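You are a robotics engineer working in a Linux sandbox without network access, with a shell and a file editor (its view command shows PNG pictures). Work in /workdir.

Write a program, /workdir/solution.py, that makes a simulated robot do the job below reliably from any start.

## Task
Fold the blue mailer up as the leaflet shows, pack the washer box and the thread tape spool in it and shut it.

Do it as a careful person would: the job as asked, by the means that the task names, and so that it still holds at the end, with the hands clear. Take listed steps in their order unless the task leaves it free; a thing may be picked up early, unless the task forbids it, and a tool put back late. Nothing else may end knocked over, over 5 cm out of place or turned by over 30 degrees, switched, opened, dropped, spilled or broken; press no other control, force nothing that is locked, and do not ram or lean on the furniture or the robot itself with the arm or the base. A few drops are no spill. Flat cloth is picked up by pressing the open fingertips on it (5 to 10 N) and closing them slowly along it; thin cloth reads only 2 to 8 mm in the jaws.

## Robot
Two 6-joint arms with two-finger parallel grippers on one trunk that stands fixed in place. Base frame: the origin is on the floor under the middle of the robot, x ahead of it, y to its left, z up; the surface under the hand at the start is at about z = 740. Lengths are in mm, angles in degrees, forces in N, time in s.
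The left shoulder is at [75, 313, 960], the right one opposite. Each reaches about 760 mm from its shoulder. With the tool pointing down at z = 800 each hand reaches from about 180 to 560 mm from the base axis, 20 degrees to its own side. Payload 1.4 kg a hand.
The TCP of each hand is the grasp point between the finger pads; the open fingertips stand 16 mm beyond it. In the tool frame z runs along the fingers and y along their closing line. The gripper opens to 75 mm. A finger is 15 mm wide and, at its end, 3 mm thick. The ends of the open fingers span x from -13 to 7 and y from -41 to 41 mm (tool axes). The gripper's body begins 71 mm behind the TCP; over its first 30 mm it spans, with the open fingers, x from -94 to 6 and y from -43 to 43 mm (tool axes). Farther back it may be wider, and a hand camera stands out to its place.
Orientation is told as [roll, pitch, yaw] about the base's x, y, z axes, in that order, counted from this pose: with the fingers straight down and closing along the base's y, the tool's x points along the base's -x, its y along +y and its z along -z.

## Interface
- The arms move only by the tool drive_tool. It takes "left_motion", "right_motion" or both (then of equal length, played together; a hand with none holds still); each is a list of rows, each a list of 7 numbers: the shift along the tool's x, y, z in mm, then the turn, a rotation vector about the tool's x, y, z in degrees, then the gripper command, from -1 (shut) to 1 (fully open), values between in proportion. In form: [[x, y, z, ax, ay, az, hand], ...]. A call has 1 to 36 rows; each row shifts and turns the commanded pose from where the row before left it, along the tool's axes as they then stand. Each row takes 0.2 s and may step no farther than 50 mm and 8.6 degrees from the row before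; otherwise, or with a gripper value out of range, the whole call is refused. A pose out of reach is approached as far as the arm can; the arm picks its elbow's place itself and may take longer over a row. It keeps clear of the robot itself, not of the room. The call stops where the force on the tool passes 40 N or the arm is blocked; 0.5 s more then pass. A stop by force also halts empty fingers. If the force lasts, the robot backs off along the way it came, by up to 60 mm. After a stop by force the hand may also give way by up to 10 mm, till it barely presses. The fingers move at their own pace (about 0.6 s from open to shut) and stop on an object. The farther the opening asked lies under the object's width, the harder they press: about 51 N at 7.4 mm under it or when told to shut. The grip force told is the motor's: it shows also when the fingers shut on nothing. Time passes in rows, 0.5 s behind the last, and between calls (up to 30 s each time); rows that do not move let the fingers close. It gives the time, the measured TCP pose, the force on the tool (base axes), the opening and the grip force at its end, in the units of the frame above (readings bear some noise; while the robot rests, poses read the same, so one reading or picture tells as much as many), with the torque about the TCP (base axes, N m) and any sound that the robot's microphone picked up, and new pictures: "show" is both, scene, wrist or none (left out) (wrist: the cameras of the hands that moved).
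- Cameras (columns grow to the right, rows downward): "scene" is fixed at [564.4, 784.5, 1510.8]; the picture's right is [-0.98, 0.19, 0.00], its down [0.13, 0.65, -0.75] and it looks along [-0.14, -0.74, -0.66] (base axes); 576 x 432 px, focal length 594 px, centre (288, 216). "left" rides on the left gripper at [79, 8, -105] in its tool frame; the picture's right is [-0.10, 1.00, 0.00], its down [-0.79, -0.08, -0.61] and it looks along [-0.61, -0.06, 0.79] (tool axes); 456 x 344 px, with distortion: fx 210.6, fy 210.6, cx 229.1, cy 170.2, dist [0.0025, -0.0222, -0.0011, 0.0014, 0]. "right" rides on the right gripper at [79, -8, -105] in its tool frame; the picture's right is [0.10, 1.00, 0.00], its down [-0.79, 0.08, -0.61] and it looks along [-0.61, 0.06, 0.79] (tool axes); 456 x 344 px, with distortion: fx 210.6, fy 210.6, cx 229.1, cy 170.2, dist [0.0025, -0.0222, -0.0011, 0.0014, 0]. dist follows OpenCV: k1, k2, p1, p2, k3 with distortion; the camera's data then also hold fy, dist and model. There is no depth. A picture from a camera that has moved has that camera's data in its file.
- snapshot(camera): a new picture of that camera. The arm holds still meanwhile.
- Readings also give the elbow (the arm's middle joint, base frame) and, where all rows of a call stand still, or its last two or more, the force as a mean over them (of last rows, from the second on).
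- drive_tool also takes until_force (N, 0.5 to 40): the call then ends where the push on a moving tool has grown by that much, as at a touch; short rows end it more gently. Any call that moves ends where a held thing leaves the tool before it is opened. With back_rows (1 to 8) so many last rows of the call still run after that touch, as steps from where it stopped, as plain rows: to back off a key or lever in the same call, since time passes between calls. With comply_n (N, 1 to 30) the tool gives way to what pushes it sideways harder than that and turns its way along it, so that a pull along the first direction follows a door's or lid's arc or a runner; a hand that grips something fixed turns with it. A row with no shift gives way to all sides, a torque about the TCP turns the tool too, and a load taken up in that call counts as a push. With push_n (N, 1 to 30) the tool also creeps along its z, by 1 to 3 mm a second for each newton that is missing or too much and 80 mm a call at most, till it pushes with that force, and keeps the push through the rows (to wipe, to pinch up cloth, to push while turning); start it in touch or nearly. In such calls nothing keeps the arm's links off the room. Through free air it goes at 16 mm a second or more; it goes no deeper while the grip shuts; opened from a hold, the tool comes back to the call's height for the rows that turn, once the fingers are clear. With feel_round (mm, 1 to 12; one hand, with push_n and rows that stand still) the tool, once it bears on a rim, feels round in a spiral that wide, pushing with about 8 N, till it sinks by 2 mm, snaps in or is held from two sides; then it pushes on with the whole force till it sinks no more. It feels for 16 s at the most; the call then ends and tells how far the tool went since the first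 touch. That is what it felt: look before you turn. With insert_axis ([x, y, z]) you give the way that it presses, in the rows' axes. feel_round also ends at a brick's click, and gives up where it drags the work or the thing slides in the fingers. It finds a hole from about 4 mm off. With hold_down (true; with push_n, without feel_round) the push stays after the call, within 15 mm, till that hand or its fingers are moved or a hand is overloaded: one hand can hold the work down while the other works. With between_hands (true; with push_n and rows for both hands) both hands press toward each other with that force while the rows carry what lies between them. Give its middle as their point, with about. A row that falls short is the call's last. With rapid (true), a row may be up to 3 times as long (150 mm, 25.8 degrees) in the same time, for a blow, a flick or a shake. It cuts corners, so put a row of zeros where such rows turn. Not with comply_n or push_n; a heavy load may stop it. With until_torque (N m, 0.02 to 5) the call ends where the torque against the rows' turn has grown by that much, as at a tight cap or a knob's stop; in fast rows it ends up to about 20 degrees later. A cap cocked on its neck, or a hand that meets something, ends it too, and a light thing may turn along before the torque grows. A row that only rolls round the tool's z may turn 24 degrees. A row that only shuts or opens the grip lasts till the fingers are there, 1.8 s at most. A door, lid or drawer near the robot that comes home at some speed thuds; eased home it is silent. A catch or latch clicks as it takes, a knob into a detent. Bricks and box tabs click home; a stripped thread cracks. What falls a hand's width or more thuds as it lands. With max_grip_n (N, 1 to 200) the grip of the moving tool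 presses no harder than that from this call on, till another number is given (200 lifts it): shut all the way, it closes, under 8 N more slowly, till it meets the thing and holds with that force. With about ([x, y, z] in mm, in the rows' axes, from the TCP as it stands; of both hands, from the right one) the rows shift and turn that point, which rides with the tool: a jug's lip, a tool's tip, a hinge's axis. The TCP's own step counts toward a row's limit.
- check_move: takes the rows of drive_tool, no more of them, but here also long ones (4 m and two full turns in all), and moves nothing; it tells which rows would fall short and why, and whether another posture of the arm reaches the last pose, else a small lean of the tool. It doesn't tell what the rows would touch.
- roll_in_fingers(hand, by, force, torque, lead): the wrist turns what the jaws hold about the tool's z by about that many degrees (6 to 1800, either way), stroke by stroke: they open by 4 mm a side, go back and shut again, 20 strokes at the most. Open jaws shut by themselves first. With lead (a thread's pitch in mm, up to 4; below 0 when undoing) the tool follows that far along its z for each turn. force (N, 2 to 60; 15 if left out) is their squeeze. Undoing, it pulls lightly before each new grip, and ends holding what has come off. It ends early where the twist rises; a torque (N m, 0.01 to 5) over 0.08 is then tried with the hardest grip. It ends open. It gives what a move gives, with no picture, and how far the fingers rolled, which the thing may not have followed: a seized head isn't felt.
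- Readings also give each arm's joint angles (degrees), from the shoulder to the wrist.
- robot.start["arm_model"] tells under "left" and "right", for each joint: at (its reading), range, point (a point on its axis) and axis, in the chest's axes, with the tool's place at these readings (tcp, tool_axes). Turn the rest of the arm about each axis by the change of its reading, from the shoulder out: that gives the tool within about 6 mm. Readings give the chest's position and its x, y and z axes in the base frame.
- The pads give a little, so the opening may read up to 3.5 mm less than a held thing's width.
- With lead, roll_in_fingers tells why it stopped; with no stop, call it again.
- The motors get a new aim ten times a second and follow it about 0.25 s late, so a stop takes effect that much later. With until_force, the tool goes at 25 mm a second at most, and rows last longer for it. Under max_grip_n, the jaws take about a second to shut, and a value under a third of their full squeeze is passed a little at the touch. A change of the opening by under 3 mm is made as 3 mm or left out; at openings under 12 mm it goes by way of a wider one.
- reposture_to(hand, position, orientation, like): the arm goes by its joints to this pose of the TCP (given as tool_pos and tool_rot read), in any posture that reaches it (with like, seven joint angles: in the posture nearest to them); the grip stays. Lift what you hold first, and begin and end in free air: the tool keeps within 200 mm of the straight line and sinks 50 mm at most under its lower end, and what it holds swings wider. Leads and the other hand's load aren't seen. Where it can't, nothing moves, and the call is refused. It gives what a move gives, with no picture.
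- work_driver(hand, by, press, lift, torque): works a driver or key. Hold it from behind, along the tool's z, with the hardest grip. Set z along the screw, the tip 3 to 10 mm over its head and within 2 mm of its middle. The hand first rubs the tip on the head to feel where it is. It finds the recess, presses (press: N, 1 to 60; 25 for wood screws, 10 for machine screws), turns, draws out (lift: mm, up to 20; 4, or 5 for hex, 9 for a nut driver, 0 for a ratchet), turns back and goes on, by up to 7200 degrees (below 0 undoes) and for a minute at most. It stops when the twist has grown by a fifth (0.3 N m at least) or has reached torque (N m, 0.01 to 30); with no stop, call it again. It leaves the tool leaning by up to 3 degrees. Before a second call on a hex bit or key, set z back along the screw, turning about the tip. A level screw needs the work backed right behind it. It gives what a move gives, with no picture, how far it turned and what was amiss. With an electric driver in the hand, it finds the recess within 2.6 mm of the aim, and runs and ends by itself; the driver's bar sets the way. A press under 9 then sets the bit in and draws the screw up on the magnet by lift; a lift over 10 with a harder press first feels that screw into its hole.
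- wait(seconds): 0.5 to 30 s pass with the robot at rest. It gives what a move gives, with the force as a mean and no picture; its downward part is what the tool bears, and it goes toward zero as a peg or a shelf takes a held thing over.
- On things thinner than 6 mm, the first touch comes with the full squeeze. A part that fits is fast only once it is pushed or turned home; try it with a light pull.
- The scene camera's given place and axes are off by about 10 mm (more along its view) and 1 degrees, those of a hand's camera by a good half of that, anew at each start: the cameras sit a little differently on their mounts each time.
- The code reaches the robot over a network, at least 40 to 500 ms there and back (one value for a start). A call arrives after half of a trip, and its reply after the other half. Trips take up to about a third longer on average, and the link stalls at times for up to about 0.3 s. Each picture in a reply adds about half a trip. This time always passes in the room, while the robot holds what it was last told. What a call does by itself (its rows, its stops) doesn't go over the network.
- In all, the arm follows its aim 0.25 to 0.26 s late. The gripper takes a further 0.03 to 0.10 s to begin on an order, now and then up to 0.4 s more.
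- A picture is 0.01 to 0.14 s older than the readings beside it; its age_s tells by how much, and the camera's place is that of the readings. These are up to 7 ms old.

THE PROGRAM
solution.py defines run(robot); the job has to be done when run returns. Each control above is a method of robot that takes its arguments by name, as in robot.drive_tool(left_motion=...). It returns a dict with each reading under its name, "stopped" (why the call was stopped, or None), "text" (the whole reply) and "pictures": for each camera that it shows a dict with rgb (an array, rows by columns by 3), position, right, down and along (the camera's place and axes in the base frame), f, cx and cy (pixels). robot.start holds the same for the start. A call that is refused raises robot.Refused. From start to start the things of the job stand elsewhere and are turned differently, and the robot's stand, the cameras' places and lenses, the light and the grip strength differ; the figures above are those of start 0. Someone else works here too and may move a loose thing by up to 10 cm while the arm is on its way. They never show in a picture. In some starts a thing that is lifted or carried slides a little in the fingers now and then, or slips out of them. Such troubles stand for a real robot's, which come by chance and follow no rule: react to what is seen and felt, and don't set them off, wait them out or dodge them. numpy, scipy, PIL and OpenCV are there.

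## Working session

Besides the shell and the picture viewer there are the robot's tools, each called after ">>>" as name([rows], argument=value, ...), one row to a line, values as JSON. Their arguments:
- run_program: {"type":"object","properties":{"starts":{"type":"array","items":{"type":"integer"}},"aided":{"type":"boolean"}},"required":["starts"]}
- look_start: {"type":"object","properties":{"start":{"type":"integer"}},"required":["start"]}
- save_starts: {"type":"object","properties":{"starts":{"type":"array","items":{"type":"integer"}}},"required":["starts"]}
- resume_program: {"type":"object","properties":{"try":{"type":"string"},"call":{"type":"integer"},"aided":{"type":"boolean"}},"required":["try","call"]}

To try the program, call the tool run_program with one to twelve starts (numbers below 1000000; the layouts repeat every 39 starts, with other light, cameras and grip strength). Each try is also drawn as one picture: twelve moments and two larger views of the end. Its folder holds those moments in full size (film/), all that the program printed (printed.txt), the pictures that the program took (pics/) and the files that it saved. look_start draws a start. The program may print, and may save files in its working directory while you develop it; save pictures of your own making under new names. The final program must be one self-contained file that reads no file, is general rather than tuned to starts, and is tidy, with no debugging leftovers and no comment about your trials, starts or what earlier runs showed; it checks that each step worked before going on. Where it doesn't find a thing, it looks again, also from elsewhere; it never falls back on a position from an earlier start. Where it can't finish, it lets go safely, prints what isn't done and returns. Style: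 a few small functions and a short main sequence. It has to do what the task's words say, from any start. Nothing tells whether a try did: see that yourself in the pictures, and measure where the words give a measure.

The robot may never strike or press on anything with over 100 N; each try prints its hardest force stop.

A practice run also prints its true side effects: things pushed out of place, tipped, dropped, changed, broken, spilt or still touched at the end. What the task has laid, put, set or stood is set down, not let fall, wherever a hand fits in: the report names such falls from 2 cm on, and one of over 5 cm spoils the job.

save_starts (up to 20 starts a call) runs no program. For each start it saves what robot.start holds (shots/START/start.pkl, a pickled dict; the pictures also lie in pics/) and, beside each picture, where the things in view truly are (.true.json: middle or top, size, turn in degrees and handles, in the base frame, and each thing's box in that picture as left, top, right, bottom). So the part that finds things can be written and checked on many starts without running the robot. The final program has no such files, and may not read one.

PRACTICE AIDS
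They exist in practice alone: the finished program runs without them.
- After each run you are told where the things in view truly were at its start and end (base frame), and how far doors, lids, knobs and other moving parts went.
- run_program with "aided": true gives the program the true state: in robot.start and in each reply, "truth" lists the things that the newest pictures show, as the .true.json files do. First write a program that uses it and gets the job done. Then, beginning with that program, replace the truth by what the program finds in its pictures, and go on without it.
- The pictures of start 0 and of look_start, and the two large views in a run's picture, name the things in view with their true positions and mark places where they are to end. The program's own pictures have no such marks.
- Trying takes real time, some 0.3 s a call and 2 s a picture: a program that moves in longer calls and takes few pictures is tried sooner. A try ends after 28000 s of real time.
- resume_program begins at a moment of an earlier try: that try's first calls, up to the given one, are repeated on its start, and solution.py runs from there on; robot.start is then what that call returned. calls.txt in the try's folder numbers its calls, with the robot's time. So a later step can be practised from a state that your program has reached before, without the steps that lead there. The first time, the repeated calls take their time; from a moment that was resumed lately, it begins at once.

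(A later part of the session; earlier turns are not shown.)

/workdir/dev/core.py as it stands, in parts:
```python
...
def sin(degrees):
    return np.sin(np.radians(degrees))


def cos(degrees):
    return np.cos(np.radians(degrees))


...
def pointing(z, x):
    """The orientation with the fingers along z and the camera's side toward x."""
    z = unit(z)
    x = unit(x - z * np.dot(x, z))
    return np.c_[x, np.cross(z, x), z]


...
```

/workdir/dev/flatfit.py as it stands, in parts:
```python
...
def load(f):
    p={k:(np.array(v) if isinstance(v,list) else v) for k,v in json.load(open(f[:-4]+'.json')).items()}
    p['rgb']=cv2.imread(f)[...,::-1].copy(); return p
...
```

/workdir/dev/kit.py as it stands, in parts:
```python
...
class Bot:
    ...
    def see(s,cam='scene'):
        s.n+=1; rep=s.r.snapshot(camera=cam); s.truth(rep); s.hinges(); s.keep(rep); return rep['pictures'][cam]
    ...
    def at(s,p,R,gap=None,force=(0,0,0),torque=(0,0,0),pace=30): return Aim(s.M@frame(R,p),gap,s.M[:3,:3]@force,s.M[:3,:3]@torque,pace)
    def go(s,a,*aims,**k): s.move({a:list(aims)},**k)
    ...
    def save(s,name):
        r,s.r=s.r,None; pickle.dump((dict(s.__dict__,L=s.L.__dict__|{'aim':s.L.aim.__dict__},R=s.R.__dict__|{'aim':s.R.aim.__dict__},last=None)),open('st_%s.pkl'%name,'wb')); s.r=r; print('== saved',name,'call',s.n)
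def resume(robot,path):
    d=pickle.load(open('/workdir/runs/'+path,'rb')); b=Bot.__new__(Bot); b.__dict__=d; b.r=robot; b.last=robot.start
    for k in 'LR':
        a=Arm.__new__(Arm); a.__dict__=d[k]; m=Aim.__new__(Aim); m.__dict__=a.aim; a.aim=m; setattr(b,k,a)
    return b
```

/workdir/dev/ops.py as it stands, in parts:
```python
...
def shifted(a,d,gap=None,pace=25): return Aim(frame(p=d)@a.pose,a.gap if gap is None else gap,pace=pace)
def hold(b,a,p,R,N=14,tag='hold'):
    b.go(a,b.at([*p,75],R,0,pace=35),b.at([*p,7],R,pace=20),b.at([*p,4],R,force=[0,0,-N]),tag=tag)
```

```bash
cd /workdir; ls dev; ls runs; cat runs/018_start0/printed.txt | cut -c1-220
```

```text
core.py
e1.py
e2.py
e3.py
e4.py
e5.py
e6.py
e7.py
e8.py
fing.py
fing2.py
flatfit.py
ik.py
kin.py
kit.py
lib0.py
lib1.py
mk.sh
model.py
mont.py
ops.py
plot.py
t1.py
t2.py
t3.py
t4.py
t5.py
t6.py
vm.py
003_start0
004_start0
005_start0
006_start18
007_start18
008_start0
009_start0
010_start18
011_start0
012_start1
012_start10
013_start0
014_start0
015_start0
016_start0
017_start0
018_start0
#22  l p [-30.9 -81.6 -23.3] e [ 4.1 -8.2 -6.3] r [-2. -1.  0.] F [ -1.1   2.1 -13.8] o 69.5 g 2.6
  !! stopped in row 5 (left hand): the held thing left the tool; the commanded pose is now the measured one []
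#23 close l p [-35.9 -66.   -7.2] e [0. 0. 0.] r [0. 0. 0.] F [-0.5  2.  -2.2] o 37.2 g 3.4
       front=12 [366.0, 15.0, 743.0] -137.0 2
  !! stopped in row 9 (left hand): the force on the tool passed its limit at 40 N (the readings are from after the stop); the commanded pose is now the measured one []
#24 close l p [-36.5 -74.6  -3. ] e [0. 0. 0.] r [0. 0. 0.] F [-0.7  2.4 -3. ] o 14.5 g 25.8
       front=41 [355.0, 29.0, 741.0] -135.0 0
  !! stopped in row 6 (left hand): the force on the tool passed its limit at 40 N (the readings are from after the stop); the commanded pose is now the measured one []
#25 pinch l p [-37.5 -71.8   3.5] e [0. 0. 0.] r [0. 0. 0.] F [-0.3  0.2 -0.1] o 2.5 g 18.9
       front=61 [354.0, 31.0, 743.0] -135.0 1
#26 top l p [-37.2 -64.1   1.3] e [ -2.2 -10.2  -2.9] r [-2.  0.  1.] F [ 0.8  0.8 -5.5] o 3.0 g 20.7
       front=102 [361.0, 23.0, 743.0] -136.0 1
#27 tilt l p [-38.8 -56.5   0.5] e [-3.8 -2.8 -1.7] r [-0.  0.  1.] F [ 1.2 -1.2 -1.2] o 2.5 g 18.4
       front=58 [363.0, 19.0, 742.0] -137.0 0
== saved tilt call 27
  !leeway right [-5.4 58.2 56.8 88.6 56.2 29.4]
  !! stopped in row 18 (right hand): the arm was blocked (forearm on something outside); the commanded pose is now the measured one []
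#28 under r p [100.6 229.5  29.2] e [0. 0. 0.] r [0. 0. 0.] F [0.5 0.4 0.3] o 0.0 g 39.7
       front=57 [365.0, 18.0, 742.0] -137.0 0
#30  l p [-40.2 -60.3  97.5] e [-5.2 13.6 15.9] r [4. 2. 1.] F [-0.2  1.  -6.5] o 30.2 g 0.1
       front=51 [383.0, 2.0, 742.0] -139.0 0
#31 hold l p [-30.  -19.4  -0.4] e [  0.  -11.4  -4.4] r [-2. -1.  1.] F [ -0.    0.5 -13.4] o 0.0 g 35.8
       front=51 [382.0, 2.0, 741.0] -139.0 0
== saved held call 32
#33 th 20 r p [103.  188.5  34.1] e [ 1.  -2.6  3.1] r [-1. -1.  0.] F [-0.5  0.3  0.1] o 0.0 g 39.5
       front=51 [382.0, 2.0, 741.0] -139.0 0
#34 th 45 r p [100.1 153.3  90.4] e [ 0.1 -4.1  2.3] r [-1. -0. -0.] F [0.2 0.2 0.5] o 0.0 g 39.2
       front=51 [382.0, 2.0, 741.0] -139.0 0
#35 th 70 r p [ 83.6  97.6 112.7] e [ 1.6 -3.9  2.3] r [-1. -1.  0.] F [-0.3 -0.3 -0.3] o 0.0 g 39.1
       front=51 [382.0, 2.0, 741.0] -139.0 0
#36 th 90 r p [64.8 55.2 88. ] e [ 2.8 -4.9  2.8] r [-1. -1.  0.] F [ 0.  -0.4  0. ] o 0.0 g 39.6
       front=51 [382.0, 2.0, 741.0] -139.0 0
#37 th 105 r p [49.7 40.  53.8] e [ 3.5 -6.1  2.5] r [-1. -1.  1.] F [-0.9 -0.7 -0.7] o 0.0 g 39.1
       front=51 [382.0, 2.0, 741.0] -139.0 0
#38 th 119 r p [52.9 30.5 35.4] e [ 6.7 -9.  -0.8] r [-1. -2.  1.] F [-0.3 -0.3 -0.5] o 0.0 g 39.2
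       front=51 [382.0, 2.0, 741.0] -139.0 0
#39  r p [50.3 76.6 40.6] e [-1.7  0.9  2.6] r [ 0.  1. -0.] F [ 0.1 -0.3 -0.4] o 0.0 g 39.6
       front=51 [382.0, 2.0, 741.0] -139.0 0
#40  r p [111.5 136.3  98.5] e [-0.5  0.6  0.6] r [ 0.  0. -0.] F [ 0.2 -0.2  0. ] o 0.0 g 39.0
       front=51 [382.0, 2.0, 741.0] -139.0 0
== saved back call 41
```

```bash
cd /workdir/dev; cat core.py model.py
```

```text
import cv2
import numpy as np
from numpy.linalg import inv, norm
from scipy.ndimage import map_coordinates
from scipy.spatial.transform import Rotation

TABLE = 740.0
UP = np.array([0, 0, 1.0])


# ---------------------------------------------------------------- geometry

def sin(degrees):
    return np.sin(np.radians(degrees))


def cos(degrees):
    return np.cos(np.radians(degrees))


def unit(v):
    return np.asarray(v, float) / norm(v)


def turn(axis, degrees):
    return cv2.Rodrigues(np.radians(degrees) * np.asarray(axis, float))[0]


def rotvec(R):
    return Rotation.from_matrix(R).as_rotvec(degrees=True)


def frame(R=np.eye(3), p=(0, 0, 0)):
    T = np.eye(4)
    T[:3, :3], T[:3, 3] = R, p
    return T


def twist(v):
    """The frame shifted by v[:3] (mm) and turned by the rotation vector v[3:] (degrees)."""
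    return frame(turn(v[3:], 1), v[:3])


def apply(T, points):
    return np.asarray(points, float) @ T[:3, :3].T + T[:3, 3]


def pointing(z, x):
    """The orientation with the fingers along z and the camera's side toward x."""
    z = unit(z)
    x = unit(x - z * np.dot(x, z))
    return np.c_[x, np.cross(z, x), z]


# ---------------------------------------------------------------- arms

SIDE = {"left": 1, "right": -1}
JOINT_RANGE = np.array([[-148, 173], [-88, 118], [2, 175], [-88, 88], [2, 178], [-118, 118]], float)
JOINT_STIFFNESS = np.radians([80, 80, 80, 10, 10, 10]) * 1000      # N mm per degree
JOINT_LAG = np.array([.2, .65, .6, .3, .3, .35])                   # degrees that friction holds a joint back
TIP = frame(p=[0, 0, 16])                                          # the fingertips' frame in the tool's


def forward(hand, q):
    """The fingertip frame at the joint angles q, and its Jacobian (mm and radians per radian)."""
    s = SIDE[hand]
    chain = (([0, 0, -s], q[0], [20, 0, 0]), ([0, 1, 0], q[1], [0, 0, 264]), ([0, 1, 0], q[2] - 90, [245, 0, 60]),
             ([0, 1, 0], q[3], [74, 0, 0]), ([0, 0, s], q[4] - 90, [0, 0, 0]), ([-s, 0, 0], q[5], [182.3, 0, -44]))
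    R, p, axes, points = np.eye(3), np.array([60, 300 * s, 960.]), [], []
    for axis, angle, link in chain:
        axes.append(R @ axis)
        points.append(p)
        R = R @ turn(axis, angle)
        p = p + R @ link
    return frame(R @ [[0, 0, 1], [0, 1, 0], [-1, 0, 0]], p), np.c_[np.cross(axes, p - np.array(points)), axes].T


def inverse(hand, T):
    """The joint angles that put the fingertip frame at T."""
    s, fore = SIDE[hand], np.hypot(245, 60)
    w = apply(T, [-44, 0, -182.3]) - [60, 300 * s, 960]
    heading = np.degrees(np.arctan2(w[1], w[0]))
    R = turn(UP, -heading) @ T[:3, :3]
    pitch = 90 - np.degrees(np.arctan2(R[0, 2], -R[2, 2]))
    swing = np.degrees(np.arcsin(R[1, 2]))
    R = (turn([0, 1, 0], pitch) @ turn(UP, swing)).T @ R
    r, z = np.hypot(w[0], w[1]) - 20 - 74 * cos(pitch), w[2] + 74 * sin(pitch)
    bend = np.arccos(np.clip((r * r + z * z - 264 ** 2 - fore ** 2) / (2 * 264 * fore), -1, 1))
    lean = np.degrees(np.arctan2(r, z) - np.arctan2(fore * np.sin(bend), 264 + fore * np.cos(bend)))
    elbow = np.degrees(bend + np.arctan2(60, 245))
    return np.array([-s * heading, lean, elbow, pitch - lean - elbow + 90, 90 + s * swing,
                     -s * np.degrees(np.arctan2(R[2, 1], R[1, 1]))])


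def leeway(hand, T):
    """How many degrees the joints keep from their ends, and the elbow from being stretched, at T."""
    q = inverse(hand, T)
    return min((q - JOINT_RANGE[:, 0]).min(), (JOINT_RANGE[:, 1] - q).min(), (q[2] - 22) / 2)


class Aim:
    """Where the fingertips are to be, how far open, and the force and torque (N mm) that they are to exert."""

    def __init__(self, pose, gap=None, force=(0, 0, 0), torque=(0, 0, 0), pace=30):
        self.pose, self.gap, self.load, self.pace = pose, gap, np.r_[force, torque].astype(float), pace


class Arm:
    """Turns aims into rows, making up for the joints' misreading, friction and softness."""

    def __init__(self, hand, reply):
        self.hand, self.misreading, self.lead = hand, np.zeros(6), np.zeros(6)
        self.read(reply)
        self.restart(min(self.opening, 75))

    def read(self, reply):
        R = Rotation.from_euler("xyz", reply[self.hand + "_tool_rot"], degrees=True).as_matrix()
        self.reading = frame(R @ np.diag([-1, 1, -1]), reply[self.hand + "_tool_pos"]) @ TIP
        self.q = inverse(self.hand, self.reading)
        self.opening, self.squeeze = reply[self.hand + "_opening"], reply[self.hand + "_grasp_force"]

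    def restart(self, gap):
        self.command, self.wanted = self.reading, self.q
        self.aim = Aim(self.pose(), gap)

    def pose(self):
        return forward(self.hand, self.q + self.misreading)[0]

    def count(self, aim):
        """How many rows the way to this aim takes."""
        a, b = self.aim, aim
        swing = abs(inverse(self.hand, b.pose) - inverse(self.hand, a.pose))
        turned = max(norm(rotvec(a.pose[:3, :3].T @ b.pose[:3, :3])), swing[4:].max())
        return int(max(norm(b.pose[:3, 3] - a.pose[:3, 3]) / b.pace, turned / min(6, b.pace / 2),
                       norm(b.load[:3] - a.load[:3]) / 3)) + 1

    def rows(self, aim, count):
        a, b, rows = self.aim, aim, []
        b.gap = a.gap if b.gap is None else b.gap
        qa, qb = inverse(self.hand, a.pose), inverse(self.hand, b.pose)
        for t in np.arange(1, count + 1) / count:
            T = forward(self.hand, qa + t * (qb - qa))[0]
            T[:3, 3] = (1 - t) * a.pose[:3, 3] + t * b.pose[:3, 3]
            q = inverse(self.hand, T) - self.misreading
            self.lead = np.clip(self.lead + 4 * (q - self.wanted), -JOINT_LAG, JOINT_LAG)
            strain = forward(self.hand, q)[1].T @ (a.load + t * (b.load - a.load)) / JOINT_STIFFNESS
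            step = TIP @ inv(self.command) @ forward(self.hand, q + self.lead + strain)[0] @ inv(TIP)
            step = np.r_[step[:3, 3], rotvec(step[:3, :3])]
            step /= max(1, norm(step[:3]) / 49, norm(step[3:]) / 8.5)
            self.command, self.wanted = self.command @ inv(TIP) @ twist(step) @ TIP, q
            rows.append([*map(float, step), float(np.clip((a.gap + t * (b.gap - a.gap)) / 37.5 - 1, -1, 1))])
        self.aim = b
        return rows

    def exerted(self):
        """The force at the fingertips, from how far the joints are held back."""
        held = inverse(self.hand, self.command) - self.lead - self.q
        weight = 1 / (JOINT_LAG * JOINT_STIFFNESS)
        J = forward(self.hand, self.q)[1][:3].T
        return np.linalg.lstsq(J * weight[:, None], held / JOINT_LAG, rcond=None)[0]
THICK = 3.0


def mirrored(points):
    return [(-x, y) for x, y in points[::-1]]


def build_panels():
    """name -> (parent, point on the crease, crease axis, outline), in the flat blank's frame."""
    def whole(half):
        return half + mirrored(half)
    panels = {
        "base": (None, None, None, whole([(88.2, -53.9), (88.2, 53.9)])),
        "front": ("base", (0, -53.9), (-1, 0), whole([(0.1, -100.9), (5.5, -102.4), (9.5, -106.4), (11, -111.9),
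                                                      (85, -111.9), (85, -53.9)])),
        "back": ("base", (0, 53.9), (1, 0), whole([(85, 53.9), (85, 111.9)])),
        "lid": ("back", (0, 111.9), (1, 0), whole([(77, 111.9), (77, 216.6)])),
        "flap": ("lid", (0, 216.6), (1, 0), whole([(73, 216.6), (73, 244), (71, 254), (65.4, 262.4), (57, 268),
                                                   (47, 270)])),
    }
    ear = [(85, 57.5), (131, 57.5), (134.6, 61), (134.6, 94), (110, 108), (85, 110)]
    sides = {
        "outer": ("base", 88.2, [(88.2, -54.5), (146.2, -54.5), (146.2, 54.5), (88.2, 54.5)]),
        "top": ("outer", 146.2, [(146.2, -51), (153.2, -51), (153.2, 51), (146.2, 51)]),
        "inner": ("top", 153.2, [(153.2, -51), (208, -48), (208, 48), (153.2, 51)]),
        "fear": ("front", 85, [(x, -y) for x, y in ear[::-1]]),
        "bear": ("back", 85, ear),
        "wing": ("lid", 77, [(77, 114), (87, 117), (97, 123), (108, 133), (118, 146), (126, 160), (126, 193),
                             (77, 210)]),
    }
    for side, sign in (("R", 1), ("L", -1)):
        for name, (parent, x, outline) in sides.items():
            panels[name + side] = (parent + side if parent in sides else parent, (sign * x, 0), (0, -sign),
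                                   outline if sign > 0 else mirrored(outline))
    return panels


PANELS = build_panels()


def panel_frames(angles):
    """Where each panel's flat coordinates lie in the base panel's frame, at these crease angles."""
    frames = {}
    for name, (parent, point, axis, _) in PANELS.items():
        if parent is None:
            frames[name] = np.eye(4)
        else:
            R, p = turn([*axis, 0], angles.get(name, 0)), np.array([*point, THICK / 2])
            frames[name] = frames[parent] @ frame(R, p - R @ p)
    return frames
```

```bash
cd /workdir/dev; cat kit.py ops.py e8.py vm.py mk.sh
```

```text
import pickle, os
from scipy.optimize import least_squares
np.set_printoptions(precision=1,suppress=True,linewidth=200)
def pix(p,X):
    x=X[...,0]/X[...,2]; y=X[...,1]/X[...,2]
    if 'dist' in p:
        k1,k2,p1,p2,k3=p['dist']; r2=np.minimum(x*x+y*y,2.2); g=1+k1*r2+k2*r2**2+k3*r2**3
        x,y=x*g+2*p1*x*y+p2*(r2+2*x*x), y*g+p1*(r2+2*y*y)+2*p2*x*y
    return np.stack([p['cx']+p['f']*x,p['cy']+p.get('fy',p['f'])*y],-1)
tf=apply
def se3(v): return frame(Rotation.from_rotvec(v[3:]).as_matrix(),v[:3])
NOM={'left':se3([79.2,7.7,-104.2,-0.4964,-0.5475,1.6017]),'right':se3([79.2,-7.8,-104.4,-0.5337,-0.4839,1.4153])}
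def fingerpts(half=37.5):
    ZA=np.array([14,8,0,-10,-20,-30,-40.]); ZB=np.array([13,8,0,-10,-20,-30,-40.])
    A=[3.42,4.5,5.92,7.65,11.58,15.82,19.99];B=[-6.64,-12.42,-20.61,-28.76,-37.15,-45.61,-54.0]; P=[];D=[];O=[]
    for s in(-1,1):
        for z in np.arange(14,-40,-2.):
            f=lambda z:np.array([6,s*(half+np.interp(-z,-ZA,A)),z]); P.append(f(z));D.append(f(z-1)-f(z));O.append([0,s,0])
        for z in np.arange(13,-40,-2.):
            f=lambda z:np.array([np.interp(-z,-ZB,B),s*(half+2.54*(16-z)/56),z]); P.append(f(z));D.append(f(z-1)-f(z));O.append([0,-s,0])
        for y in (1,1.5,2,1,1.5,2): P.append([6,s*(half+y),16]);D.append([0,1,0]);O.append([0,0,1])
    return np.array(P),np.array(D),np.array(O,float)
def calib(p,h):
    P,D,O=fingerpts(); v=np.zeros(6); PR=np.r_[[1/5.]*3,[1/.01]*3]
    img=cv2.GaussianBlur(p['rgb'].astype(np.float32).max(-1),(0,0),.6)
    for W in (25,25,15,8,4,3,2,2):
        Ci=inv(NOM[h]@se3(v)); u=pix(p,tf(Ci,P)); e=pix(p,tf(Ci,P+.3*D))-u
        n=np.c_[e[:,1],-e[:,0]]; n/=np.linalg.norm(n,axis=1)[:,None]; n*=np.sign(((pix(p,tf(Ci,P+O*.3))-u)*n).sum(1))[:,None]
        s=np.arange(-W-3,W+3.1,.5); U=u[:,None]+s[None,:,None]*n[:,None]; q=map_coordinates(img,[U[...,1],U[...,0]],order=1,mode='nearest')
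        g=(q[:,7:-5]-q[:,5:-7])*(q[:,12:]>q[:,:-12]*1.4+10)*(q[:,:-12]<100); i=g.argmax(1); ii=np.clip(i,1,g.shape[1]-2)
        a_,b_,c_=[g[np.arange(len(i)),ii+k] for k in(-1,0,1)]; r=s[6:-6][i]+np.clip(.25*(a_-c_)/np.minimum(a_-2*b_+c_,-1e-6),-.25,.25)
        m=u+r[:,None]*n; ok=g.max(1)>6
        res=lambda v:((pix(p,tf(inv(NOM[h]@se3(v)),P))-m)*n).sum(1)
        for it in range(4):
            r=res(v); J=np.stack([(res(v+np.eye(6)[j]*1e-4)-r)/1e-4 for j in range(6)],1); w=ok/(1+(r/(W/(3+it)))**2)/max(1,W/3)**2
            v=v-np.linalg.solve(J.T@(J*w[:,None])+np.diag(PR**2),J.T@(w*r)+PR**2*v)
    print('calib',h,v*[1,1,1,57,57,57],ok.sum(),'%.2f'%np.median(abs(r[ok])))
    return NOM[h]@se3(v)
def samples():
    polys=[np.array(v[3],np.float32) for v in PANELS.values()]
    P=[];N=[]
    for q in polys:
        for a,b in zip(q,np.roll(q,-1,0)):
            L=np.linalg.norm(b-a); d=(b-a)/L; n=np.array([d[1],-d[0]])
            k=int(L//4)
            for t in (np.arange(k)+.5)/max(k,1):
                x=a+t*(b-a)
                if all(cv2.pointPolygonTest(r,tuple(map(float,x+n*s)),False)<0 for r in polys for s in(1.5,6)): P.append([*x,THICK]);N.append([*n,0])
    return np.array(P),np.array(N)
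def flatfit(p,C,sig=(25,15,8,4,3,3)):
    P,N=samples()
    f=cv2.GaussianBlur(p['rgb'].astype(np.float32),(0,0),.6); b=(f[...,2]-f[...,0])/(f[...,2]+f[...,0]+20); d=f[...,2]-f[...,0]
    for W in sig:
      for rep in range(2):
        Ci=inv(C); X=tf(Ci,P); u=pix(p,X); e=pix(p,tf(Ci,P+np.cross([0,0,1],N)*.5))-u
        n=np.c_[e[:,1],-e[:,0]]; n/=np.linalg.norm(n,axis=1)[:,None]; n*=np.sign(((pix(p,tf(Ci,P+N*.5))-u)*n).sum(1))[:,None]
        s=np.arange(-W-3,W+3.1,.5); U=u[:,None]+s[None,:,None]*n[:,None]
        v=map_coordinates(b,[U[...,1],U[...,0]],order=1,cval=np.nan); dv=map_coordinates(d,[U[...,1],U[...,0]],order=1,cval=np.nan)
        ok=(v[:,:-12]>.12)&(v[:,12:]<-.08); g=np.where(ok,np.nan_to_num(dv[:,5:-7]-dv[:,7:-5]),0)*np.exp(-(s[6:-6]/W)**2/2)
        i=g.argmax(1); good=(g.max(1)>3)&(X[:,2]>20); r=s[6:-6][i]
        ii=np.clip(i,1,g.shape[1]-2); a_,b_,c_=[g[np.arange(len(i)),ii+k] for k in(-1,0,1)]; r=r+np.clip(.25*(a_-c_)/np.minimum(a_-2*b_+c_,-1e-6),-.25,.25)
        J=np.stack([((pix(p,tf(inv(C@se3(np.eye(6)[k]*h)),P))-u)*n).sum(1)/h for k,h in enumerate([.1]*3+[1e-4]*3)],1)
        w=good*1.
        for it in range(5):
            x=np.linalg.solve(J.T@(J*w[:,None])+np.diag([1e-2]*3+[300]*3)*W/3,J.T@(w*r)); w=good/(1+((r-J@x)/(W/4))**2)
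        C=C@se3(x)
    return C,good.sum(),np.median(abs((r-J@x)[good]))
short=lambda n:n.replace('blue mailer ','').replace('right ','R').replace('left ','L').replace(' wall','').replace('wall ','').replace(' ','')
class Bot:
    def __init__(s,robot):
        s.r=robot; s.last=robot.start; s.n=0; s.L=Arm('left',s.last); s.R=Arm('right',s.last); s.ang={}; s.mount=dict(NOM); s.M=np.eye(4); s.tilt=0; s.truth(s.last); s.log=[]
    def truth(s,rep):
        for t in rep.get('truth') or []:
            if 'now' in t: s.ang[short(t['name'])]=t['now']
            if t['name']=='blue mailer': s.Mt=frame(turn(UP,t['yaw']),[*t['centre'][:2],740]); s.tm=t
        if s.n==0: s.M=s.Mt
    def hinges(s):
        print('      ',' '.join('%s=%.0f'%kv for kv in sorted(s.ang.items()) if abs(kv[1])>2.5),s.tm['centre'],s.tm['yaw'],s.tm['tilt'],flush=True)
    def see(s,cam='scene'):
        s.n+=1; rep=s.r.snapshot(camera=cam); s.truth(rep); s.hinges(); s.keep(rep); return rep['pictures'][cam]
    def keep(s,rep):
        for c,p in rep['pictures'].items():
            pickle.dump(dict(cam=c,pic=p,q={a.hand:a.q for a in(s.L,s.R)},mis={a.hand:a.misreading for a in(s.L,s.R)},op={a.hand:a.opening for a in(s.L,s.R)},mount=s.mount,ang=dict(s.ang),tm=s.tm),open('v%03d_%s.pkl'%(s.n,c),'wb'))
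    def move(s,ways,tag='',**k):
        n=max(len(w) for w in ways.values()); rows={a:[] for a in ways}
        for i in range(n):
            aims={a:w[min(i,len(w)-1)] for a,w in ways.items()}; c=max(a.count(m) for a,m in aims.items())
            for a,m in aims.items():
                if leeway(a.hand,m.pose)<0: print('  !leeway',a.hand,inverse(a.hand,m.pose))
                rows[a]+=a.rows(m,c)
        N=len(next(iter(rows.values())))
        for i in range(0,N,36):
            kk=dict(k)
            if i+36<N: kk.pop('show',None)
            s.last=s.r.drive_tool(**{a.hand+'_motion':r[i:i+36] for a,r in rows.items()},**kk); s.n+=1
            for a in(s.L,s.R): a.read(s.last)
            bad=[(k_,v) for k_,v in s.last.items() if 'out of reach' in k_]
            if s.last['stopped'] or bad:
                print('  !!',s.last['stopped'],bad)
                for a in ways: a.restart(a.aim.gap)
                break
        if tag is not None:
            for a in ways: s.rep(a,tag)
        if k.get('show'): s.truth(s.last); s.hinges(); s.keep(s.last)
    def rep(s,a,tag):
        T=inv(s.M)@a.pose(); W=inv(s.M)@a.aim.pose
        print('#%d'%s.n,tag,a.hand[0],'p',T[:3,3],'e',T[:3,3]-W[:3,3],'r',rotvec(T[:3,:3]@W[:3,:3].T).round(),'F',s.M[:3,:3].T@a.exerted(),'o',a.opening,'g',a.squeeze,flush=True)
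    def at(s,p,R,gap=None,force=(0,0,0),torque=(0,0,0),pace=30): return Aim(s.M@frame(R,p),gap,s.M[:3,:3]@force,s.M[:3,:3]@torque,pace)
    def go(s,a,*aims,**k): s.move({a:list(aims)},**k)
    def parked(s,a): return Aim(frame(pointing([0,0,-1],[-1,0,0]),[270,360*SIDE[a.hand],930]),75,pace=45)
    def park(s,*arms): s.move({a:[Aim(frame(a.aim.pose[:3,:3],[*a.aim.pose[:2,3],max(a.aim.pose[2,3],900)])),s.parked(a)] for a in arms},tag=None)
    def calibrate(s,arms):
        V=[]
        for a in arms:
            d=s.M[:2,3]-[60,300*SIDE[a.hand]]; H=turn(UP,np.degrees(np.arctan2(d[1],d[0])))
            for i,(p,z,x) in enumerate((([-10,0,130],[.1,0,-1],[-1,0,0]),([0,-20,90],[.1,-.45,-1],[-.4,1,0]),([0,20,90],[.1,.45,-1],[-.4,-1,0]),([-20,0,80],[.5,0,-1],[-1,0,0]))):
                s.go(a,Aim(frame(H@pointing(z,x),s.M[:3,3]+H@p),75,pace=45),tag=None); s.n+=1; rep=s.r.snapshot(camera=a.hand); pic=rep['pictures'][a.hand]; s.keep(rep)
                if i==0: s.mount[a.hand]=calib(pic,a.hand)
                C,n,r=flatfit(pic,inv(s.M)@a.pose()@inv(TIP)@s.mount[a.hand])
                if n>80: V.append((a,a.q,C@inv(s.mount[a.hand])@TIP))
            s.park(a)
        def res(v):
            M=s.M@twist([*v[12:14],0,0,0,v[14]]); o=[]
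            for a,q,m in V:
                D=inv(forward(a.hand,q+v[(a is s.R)*6:][:6])[0])@M@m; o+=[*D[:3,3],*rotvec(D[:3,:3])*4]
            return np.r_[o,v[:12]/1.5,v[12:]*[2,2,3]]
        r=least_squares(res,np.zeros(15),loss='soft_l1'); v=r.x; print('offsets',v,len(V),'rms %.1f'%r.fun[:-15].std())
        s.L.misreading,s.R.misreading=v[:6],v[6:12]
        for a in(s.L,s.R): a.aim.pose=forward(a.hand,a.wanted+a.misreading)[0]
    def save(s,name):
        r,s.r=s.r,None; pickle.dump((dict(s.__dict__,L=s.L.__dict__|{'aim':s.L.aim.__dict__},R=s.R.__dict__|{'aim':s.R.aim.__dict__},last=None)),open('st_%s.pkl'%name,'wb')); s.r=r; print('== saved',name,'call',s.n)
def resume(robot,path):
    d=pickle.load(open('/workdir/runs/'+path,'rb')); b=Bot.__new__(Bot); b.__dict__=d; b.r=robot; b.last=robot.start
    for k in 'LR':
        a=Arm.__new__(Arm); a.__dict__=d[k]; m=Aim.__new__(Aim); m.__dict__=a.aim; a.aim=m; setattr(b,k,a)
    return b
def fork(b,x,phi,gap,e=5,press=12,lift=0,out=0,pace=8,cam=-1):
    t=np.array([0,-cos(phi),sin(phi)]); n=np.array([0,-sin(phi),-cos(phi)])
    P=np.array([x,-53.9+e-out,3+lift+max(0,-3*cos(phi))])
    return b.at(P+n*gap/2,pointing(-t,[cam,0,0]),gap,[0,0,-press],pace=pace)
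def pinch(b,x,phi,gap=0,**k): a=fork(b,x,phi,3,e=1.5,**k); a.gap=gap; return a
def poke(b,name,angles,point,R,F=0,off=0,pace=12,gap=0):
    T=panel_frames(angles)[name]; n=T[:3,2]; d=R.T@n
    tip=R@[6 if d[0]>0 else -3,3*np.sign(d[1]),0]
    return b.at(apply(T,[*point,-off])-tip,R,gap,F*n,pace=pace)
def shifted(a,d,gap=None,pace=25): return Aim(frame(p=d)@a.pose,a.gap if gap is None else gap,pace=pace)
def hold(b,a,p,R,N=14,tag='hold'):
    b.go(a,b.at([*p,75],R,0,pace=35),b.at([*p,7],R,pace=20),b.at([*p,4],R,force=[0,0,-N]),tag=tag)
def run(robot):
    b=resume(robot,'013_start0/st_cal.pkl'); L,R=b.L,b.R
    x=-35
    b.go(L,fork(b,x,90,75,press=0,lift=130,pace=40),fork(b,x,54,68,press=0,lift=60,out=18,pace=30),fork(b,x,54,68,press=0,lift=12,out=18,pace=15),fork(b,x,54,68,press=0,lift=3,e=8),fork(b,x,54,68,e=8))
    for gaps in ((60,52,47,42,37),(32,27,22,17,12)):
        b.go(L,*[fork(b,x,54,g,e=3+g/14) for g in gaps],show='both',tag='close')
    b.go(L,pinch(b,x,60),pinch(b,x,60),show='both',tag='pinch')
    b.go(L,pinch(b,x,105,press=8,pace=12),show='both',tag='top')
    b.go(L,pinch(b,x,76,press=4,pace=12),pinch(b,x,58,press=3,pace=12),show='both',tag='tilt'); b.save('tilt')
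    b.M=frame(b.Mt[:3,:3],b.Mt[:3,3])
    S=pointing([-.2,-sin(39),-cos(39)],[0,-1,0])
    b.go(R,b.at([103,225,130],S,0,pace=40),b.at([103,222,6],S,pace=20),b.at([103,186,6],S,pace=12),show='both',tag='under')
    b.go(L,pinch(b,x,74,press=3,pace=12),pinch(b,x,74,gap=30,press=0,lift=4),tag=None); b.go(L,shifted(L.aim,[0,0,0]+b.M[:3,:3]@[0,-20,75]),show='both')
    b.M=b.Mt; H=pointing([0,sin(22),-cos(22)],[-1,0,0]); hold(b,L,[-30,-8],H); b.see(); b.save('held')
    for th,y,xx,F,off in ((20,190,100,.8,12),(45,188,98,1,4),(70,175,80,1.1,0),(90,142,60,1.5,0),(105,108,50,2.4,0),(119,96,50,3.2,0)):
        b.go(R,poke(b,'back',{'back':th},[xx,y],S,F,off),show='both',tag='th %d'%th)
    b.go(R,poke(b,'back',{'back':85},[50,96],S,0,12),show='both'); b.go(R,shifted(R.aim,b.M[:3,:3]@[60,60,60])); b.see(); b.save('back')
import sys,pickle,cv2,numpy as np,glob,os
# usage: vm.py run cols scale 21s 21l ...
run=glob.glob('/workdir/runs/%03d_*'%int(sys.argv[1].split('_')[0])+(sys.argv[1].split('_')[1] if '_' in sys.argv[1] else ''))[0]; cols,sc=int(sys.argv[2]),float(sys.argv[3]); ims=[]
if os.path.exists('/workdir/tmp/a.png'): os.remove('/workdir/tmp/a.png')
for k in sys.argv[4:]:
    f=glob.glob(run+'/v%03d_%s*.pkl'%(int(k[:-1]),k[-1]))[0]; im=pickle.load(open(f,'rb'))['pic']['rgb'][...,::-1].copy()
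    if k[-1]=='s':
        a=[int(v) for v in os.environ.get('CROP','110,60,490,347').split(',')]; im=cv2.resize(im[a[1]:a[3],a[0]:a[2]],(456,344),interpolation=cv2.INTER_CUBIC)
    im=(255*(im/255.)**float(os.environ.get('GAM',.8))).astype(np.uint8)
    im=cv2.resize(im,None,fx=sc,fy=sc,interpolation=cv2.INTER_CUBIC if sc>1 else cv2.INTER_AREA); cv2.putText(im,k,(3,14),0,0.5,(0,0,255),1); ims.append(im)
while len(ims)%cols: ims.append(ims[0]*0)
cv2.imwrite('/workdir/tmp/a.png',np.vstack([np.hstack(ims[i:i+cols]) for i in range(0,len(ims),cols)]))
#!/bin/bash
cd /workdir/dev; cat core.py model.py kit.py "$@" > ../solution.py; python3 -c "import ast;ast.parse(open('../solution.py').read())"
```

View /workdir/start0/pics/000_scene.png

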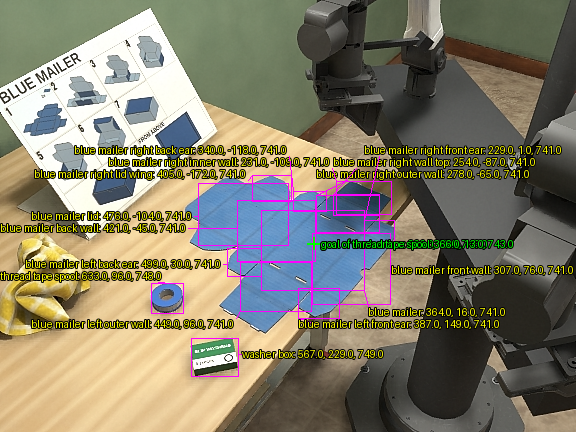

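```bash
cd /workdir/dev; python3 vm.py 18 3 1 23s 24s 25s 23l 24l 25l 26s 27s 28s 26l 27l 28r && echo ok
```

```text
ok
```

View /workdir/tmp/a.png

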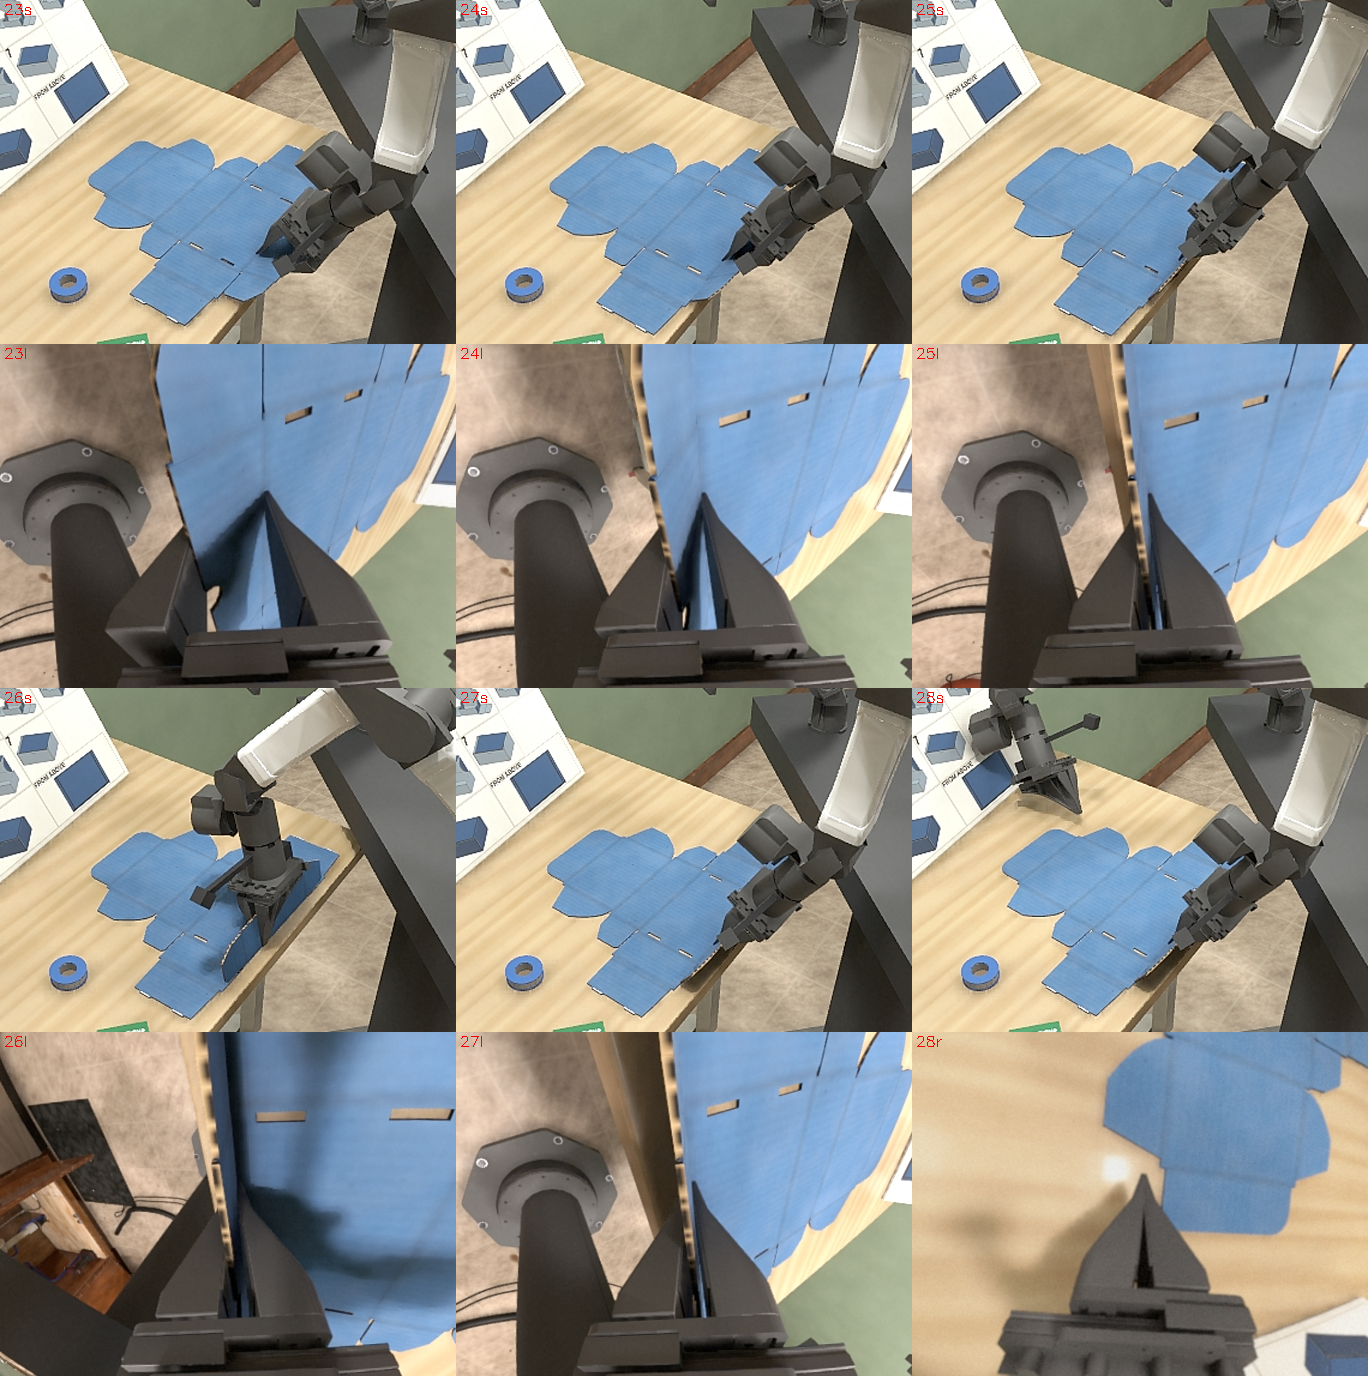

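```bash
cd /workdir
cd dev; sed -i 's/for a in ways: a.restart(a.aim.gap)/for a in (s.L,s.R): a.restart(a.aim.gap)/' kit.py
python3 - <<'E'
import json,glob
t=json.load(open(glob.glob('/workdir/shots/0/pics/*scene.true.json')[0]))
for x in (t if isinstance(t,list) else t['things']): 
    if any(k in x['name'] for k in ('washer','spool','lid','leaf','ret','table')) and 'wing' not in x['name']: print(x)
print([x['name'] for x in t])
E
cat > e9.py <<'E'
def hook(b,x,al,phi=55,d=25,F=0,gap=75,pace=14,cam=-1,off=0):
    ray=lambda a:np.array([0,-cos(a),sin(a)])
    n=np.array([0,sin(al),cos(al)])
    edge=np.array([x,53.9,1.5])+165.8*ray(al)-(1.5+off)*n
    tip=edge-d*ray(max(al,phi))
    return b.at(tip+np.array([0,sin(phi),cos(phi)])*gap/2,pointing(-ray(phi),[cam,0,0]),gap,F*n,pace=pace)
def run(robot):
    b=resume(robot,'013_start0/st_cal.pkl'); L,R=b.L,b.R
    H=pointing([-.25,-.55,-.8],[1,0,0]); hold(b,R,[45,95],H,N=9)
    x=-35
    a=hook(b,x,0)
    b.go(L,shifted(hook(b,x,0,phi=80),[0,0,150],pace=40),shifted(a,b.M[:3,:3]@[0,-28,45]),shifted(a,b.M[:3,:3]@[0,-28,-6],pace=15),shifted(a,[0,0,-6],pace=10),show='both',tag='under')
    for als in ((10,20,30),(40,50,60),(70,80,90)):
        b.go(L,*[hook(b,x,al,F=.9,phi=max(55,min(al,70))) for al in als],show='both',tag='al%d'%als[-1])
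    b.go(L,hook(b,x,70,phi=70),hook(b,x,55,phi=70,d=20,off=8)); b.see()
    for top in (105,120):
        b.go(L,*[hook(b,x,al,F=.9,phi=70) for al in np.arange(80,top+1,5)],show='both',tag='al%d'%top)
        b.go(L,hook(b,x,top-20,phi=70),hook(b,x,top-42,phi=70,off=8)); b.see()
    b.save('up')
    b.r.wait(seconds=30); b.n+=1; b.see()
E
./mk.sh ops.py e9.py
```

```text
{'name': 'washer box', 'centre': [567.0, 229.0, 749.0], 'size': [65.0, 45.0, 18.0], 'yaw': -178.0, 'tilt': 0, 'foot_top_z': [740.0, 758.0], 'box': [191, 338, 238, 376]}
{'name': 'thread tape spool', 'centre': [633.0, 96.0, 748.0], 'size': [52.0, 52.0, 16.0], 'yaw': 35.0, 'tilt': 0, 'foot_top_z': [740.0, 756.0], 'box': [151, 283, 183, 313]}
{'name': 'blue mailer lid', 'centre': [476.0, -104.0, 741.0], 'moves': 'turns', 'axis': [-0.73, -0.68, 0.0], 'pivot': [440.0, -66.0, 741.0], 'now': -0.0, 'shut_open': [90.0, 0.0], 'box': [198, 183, 288, 245]}Traceback (most recent call last):
  File "<stdin>", line 5, in <module>
TypeError: string indices must be integers, not 'str'
```

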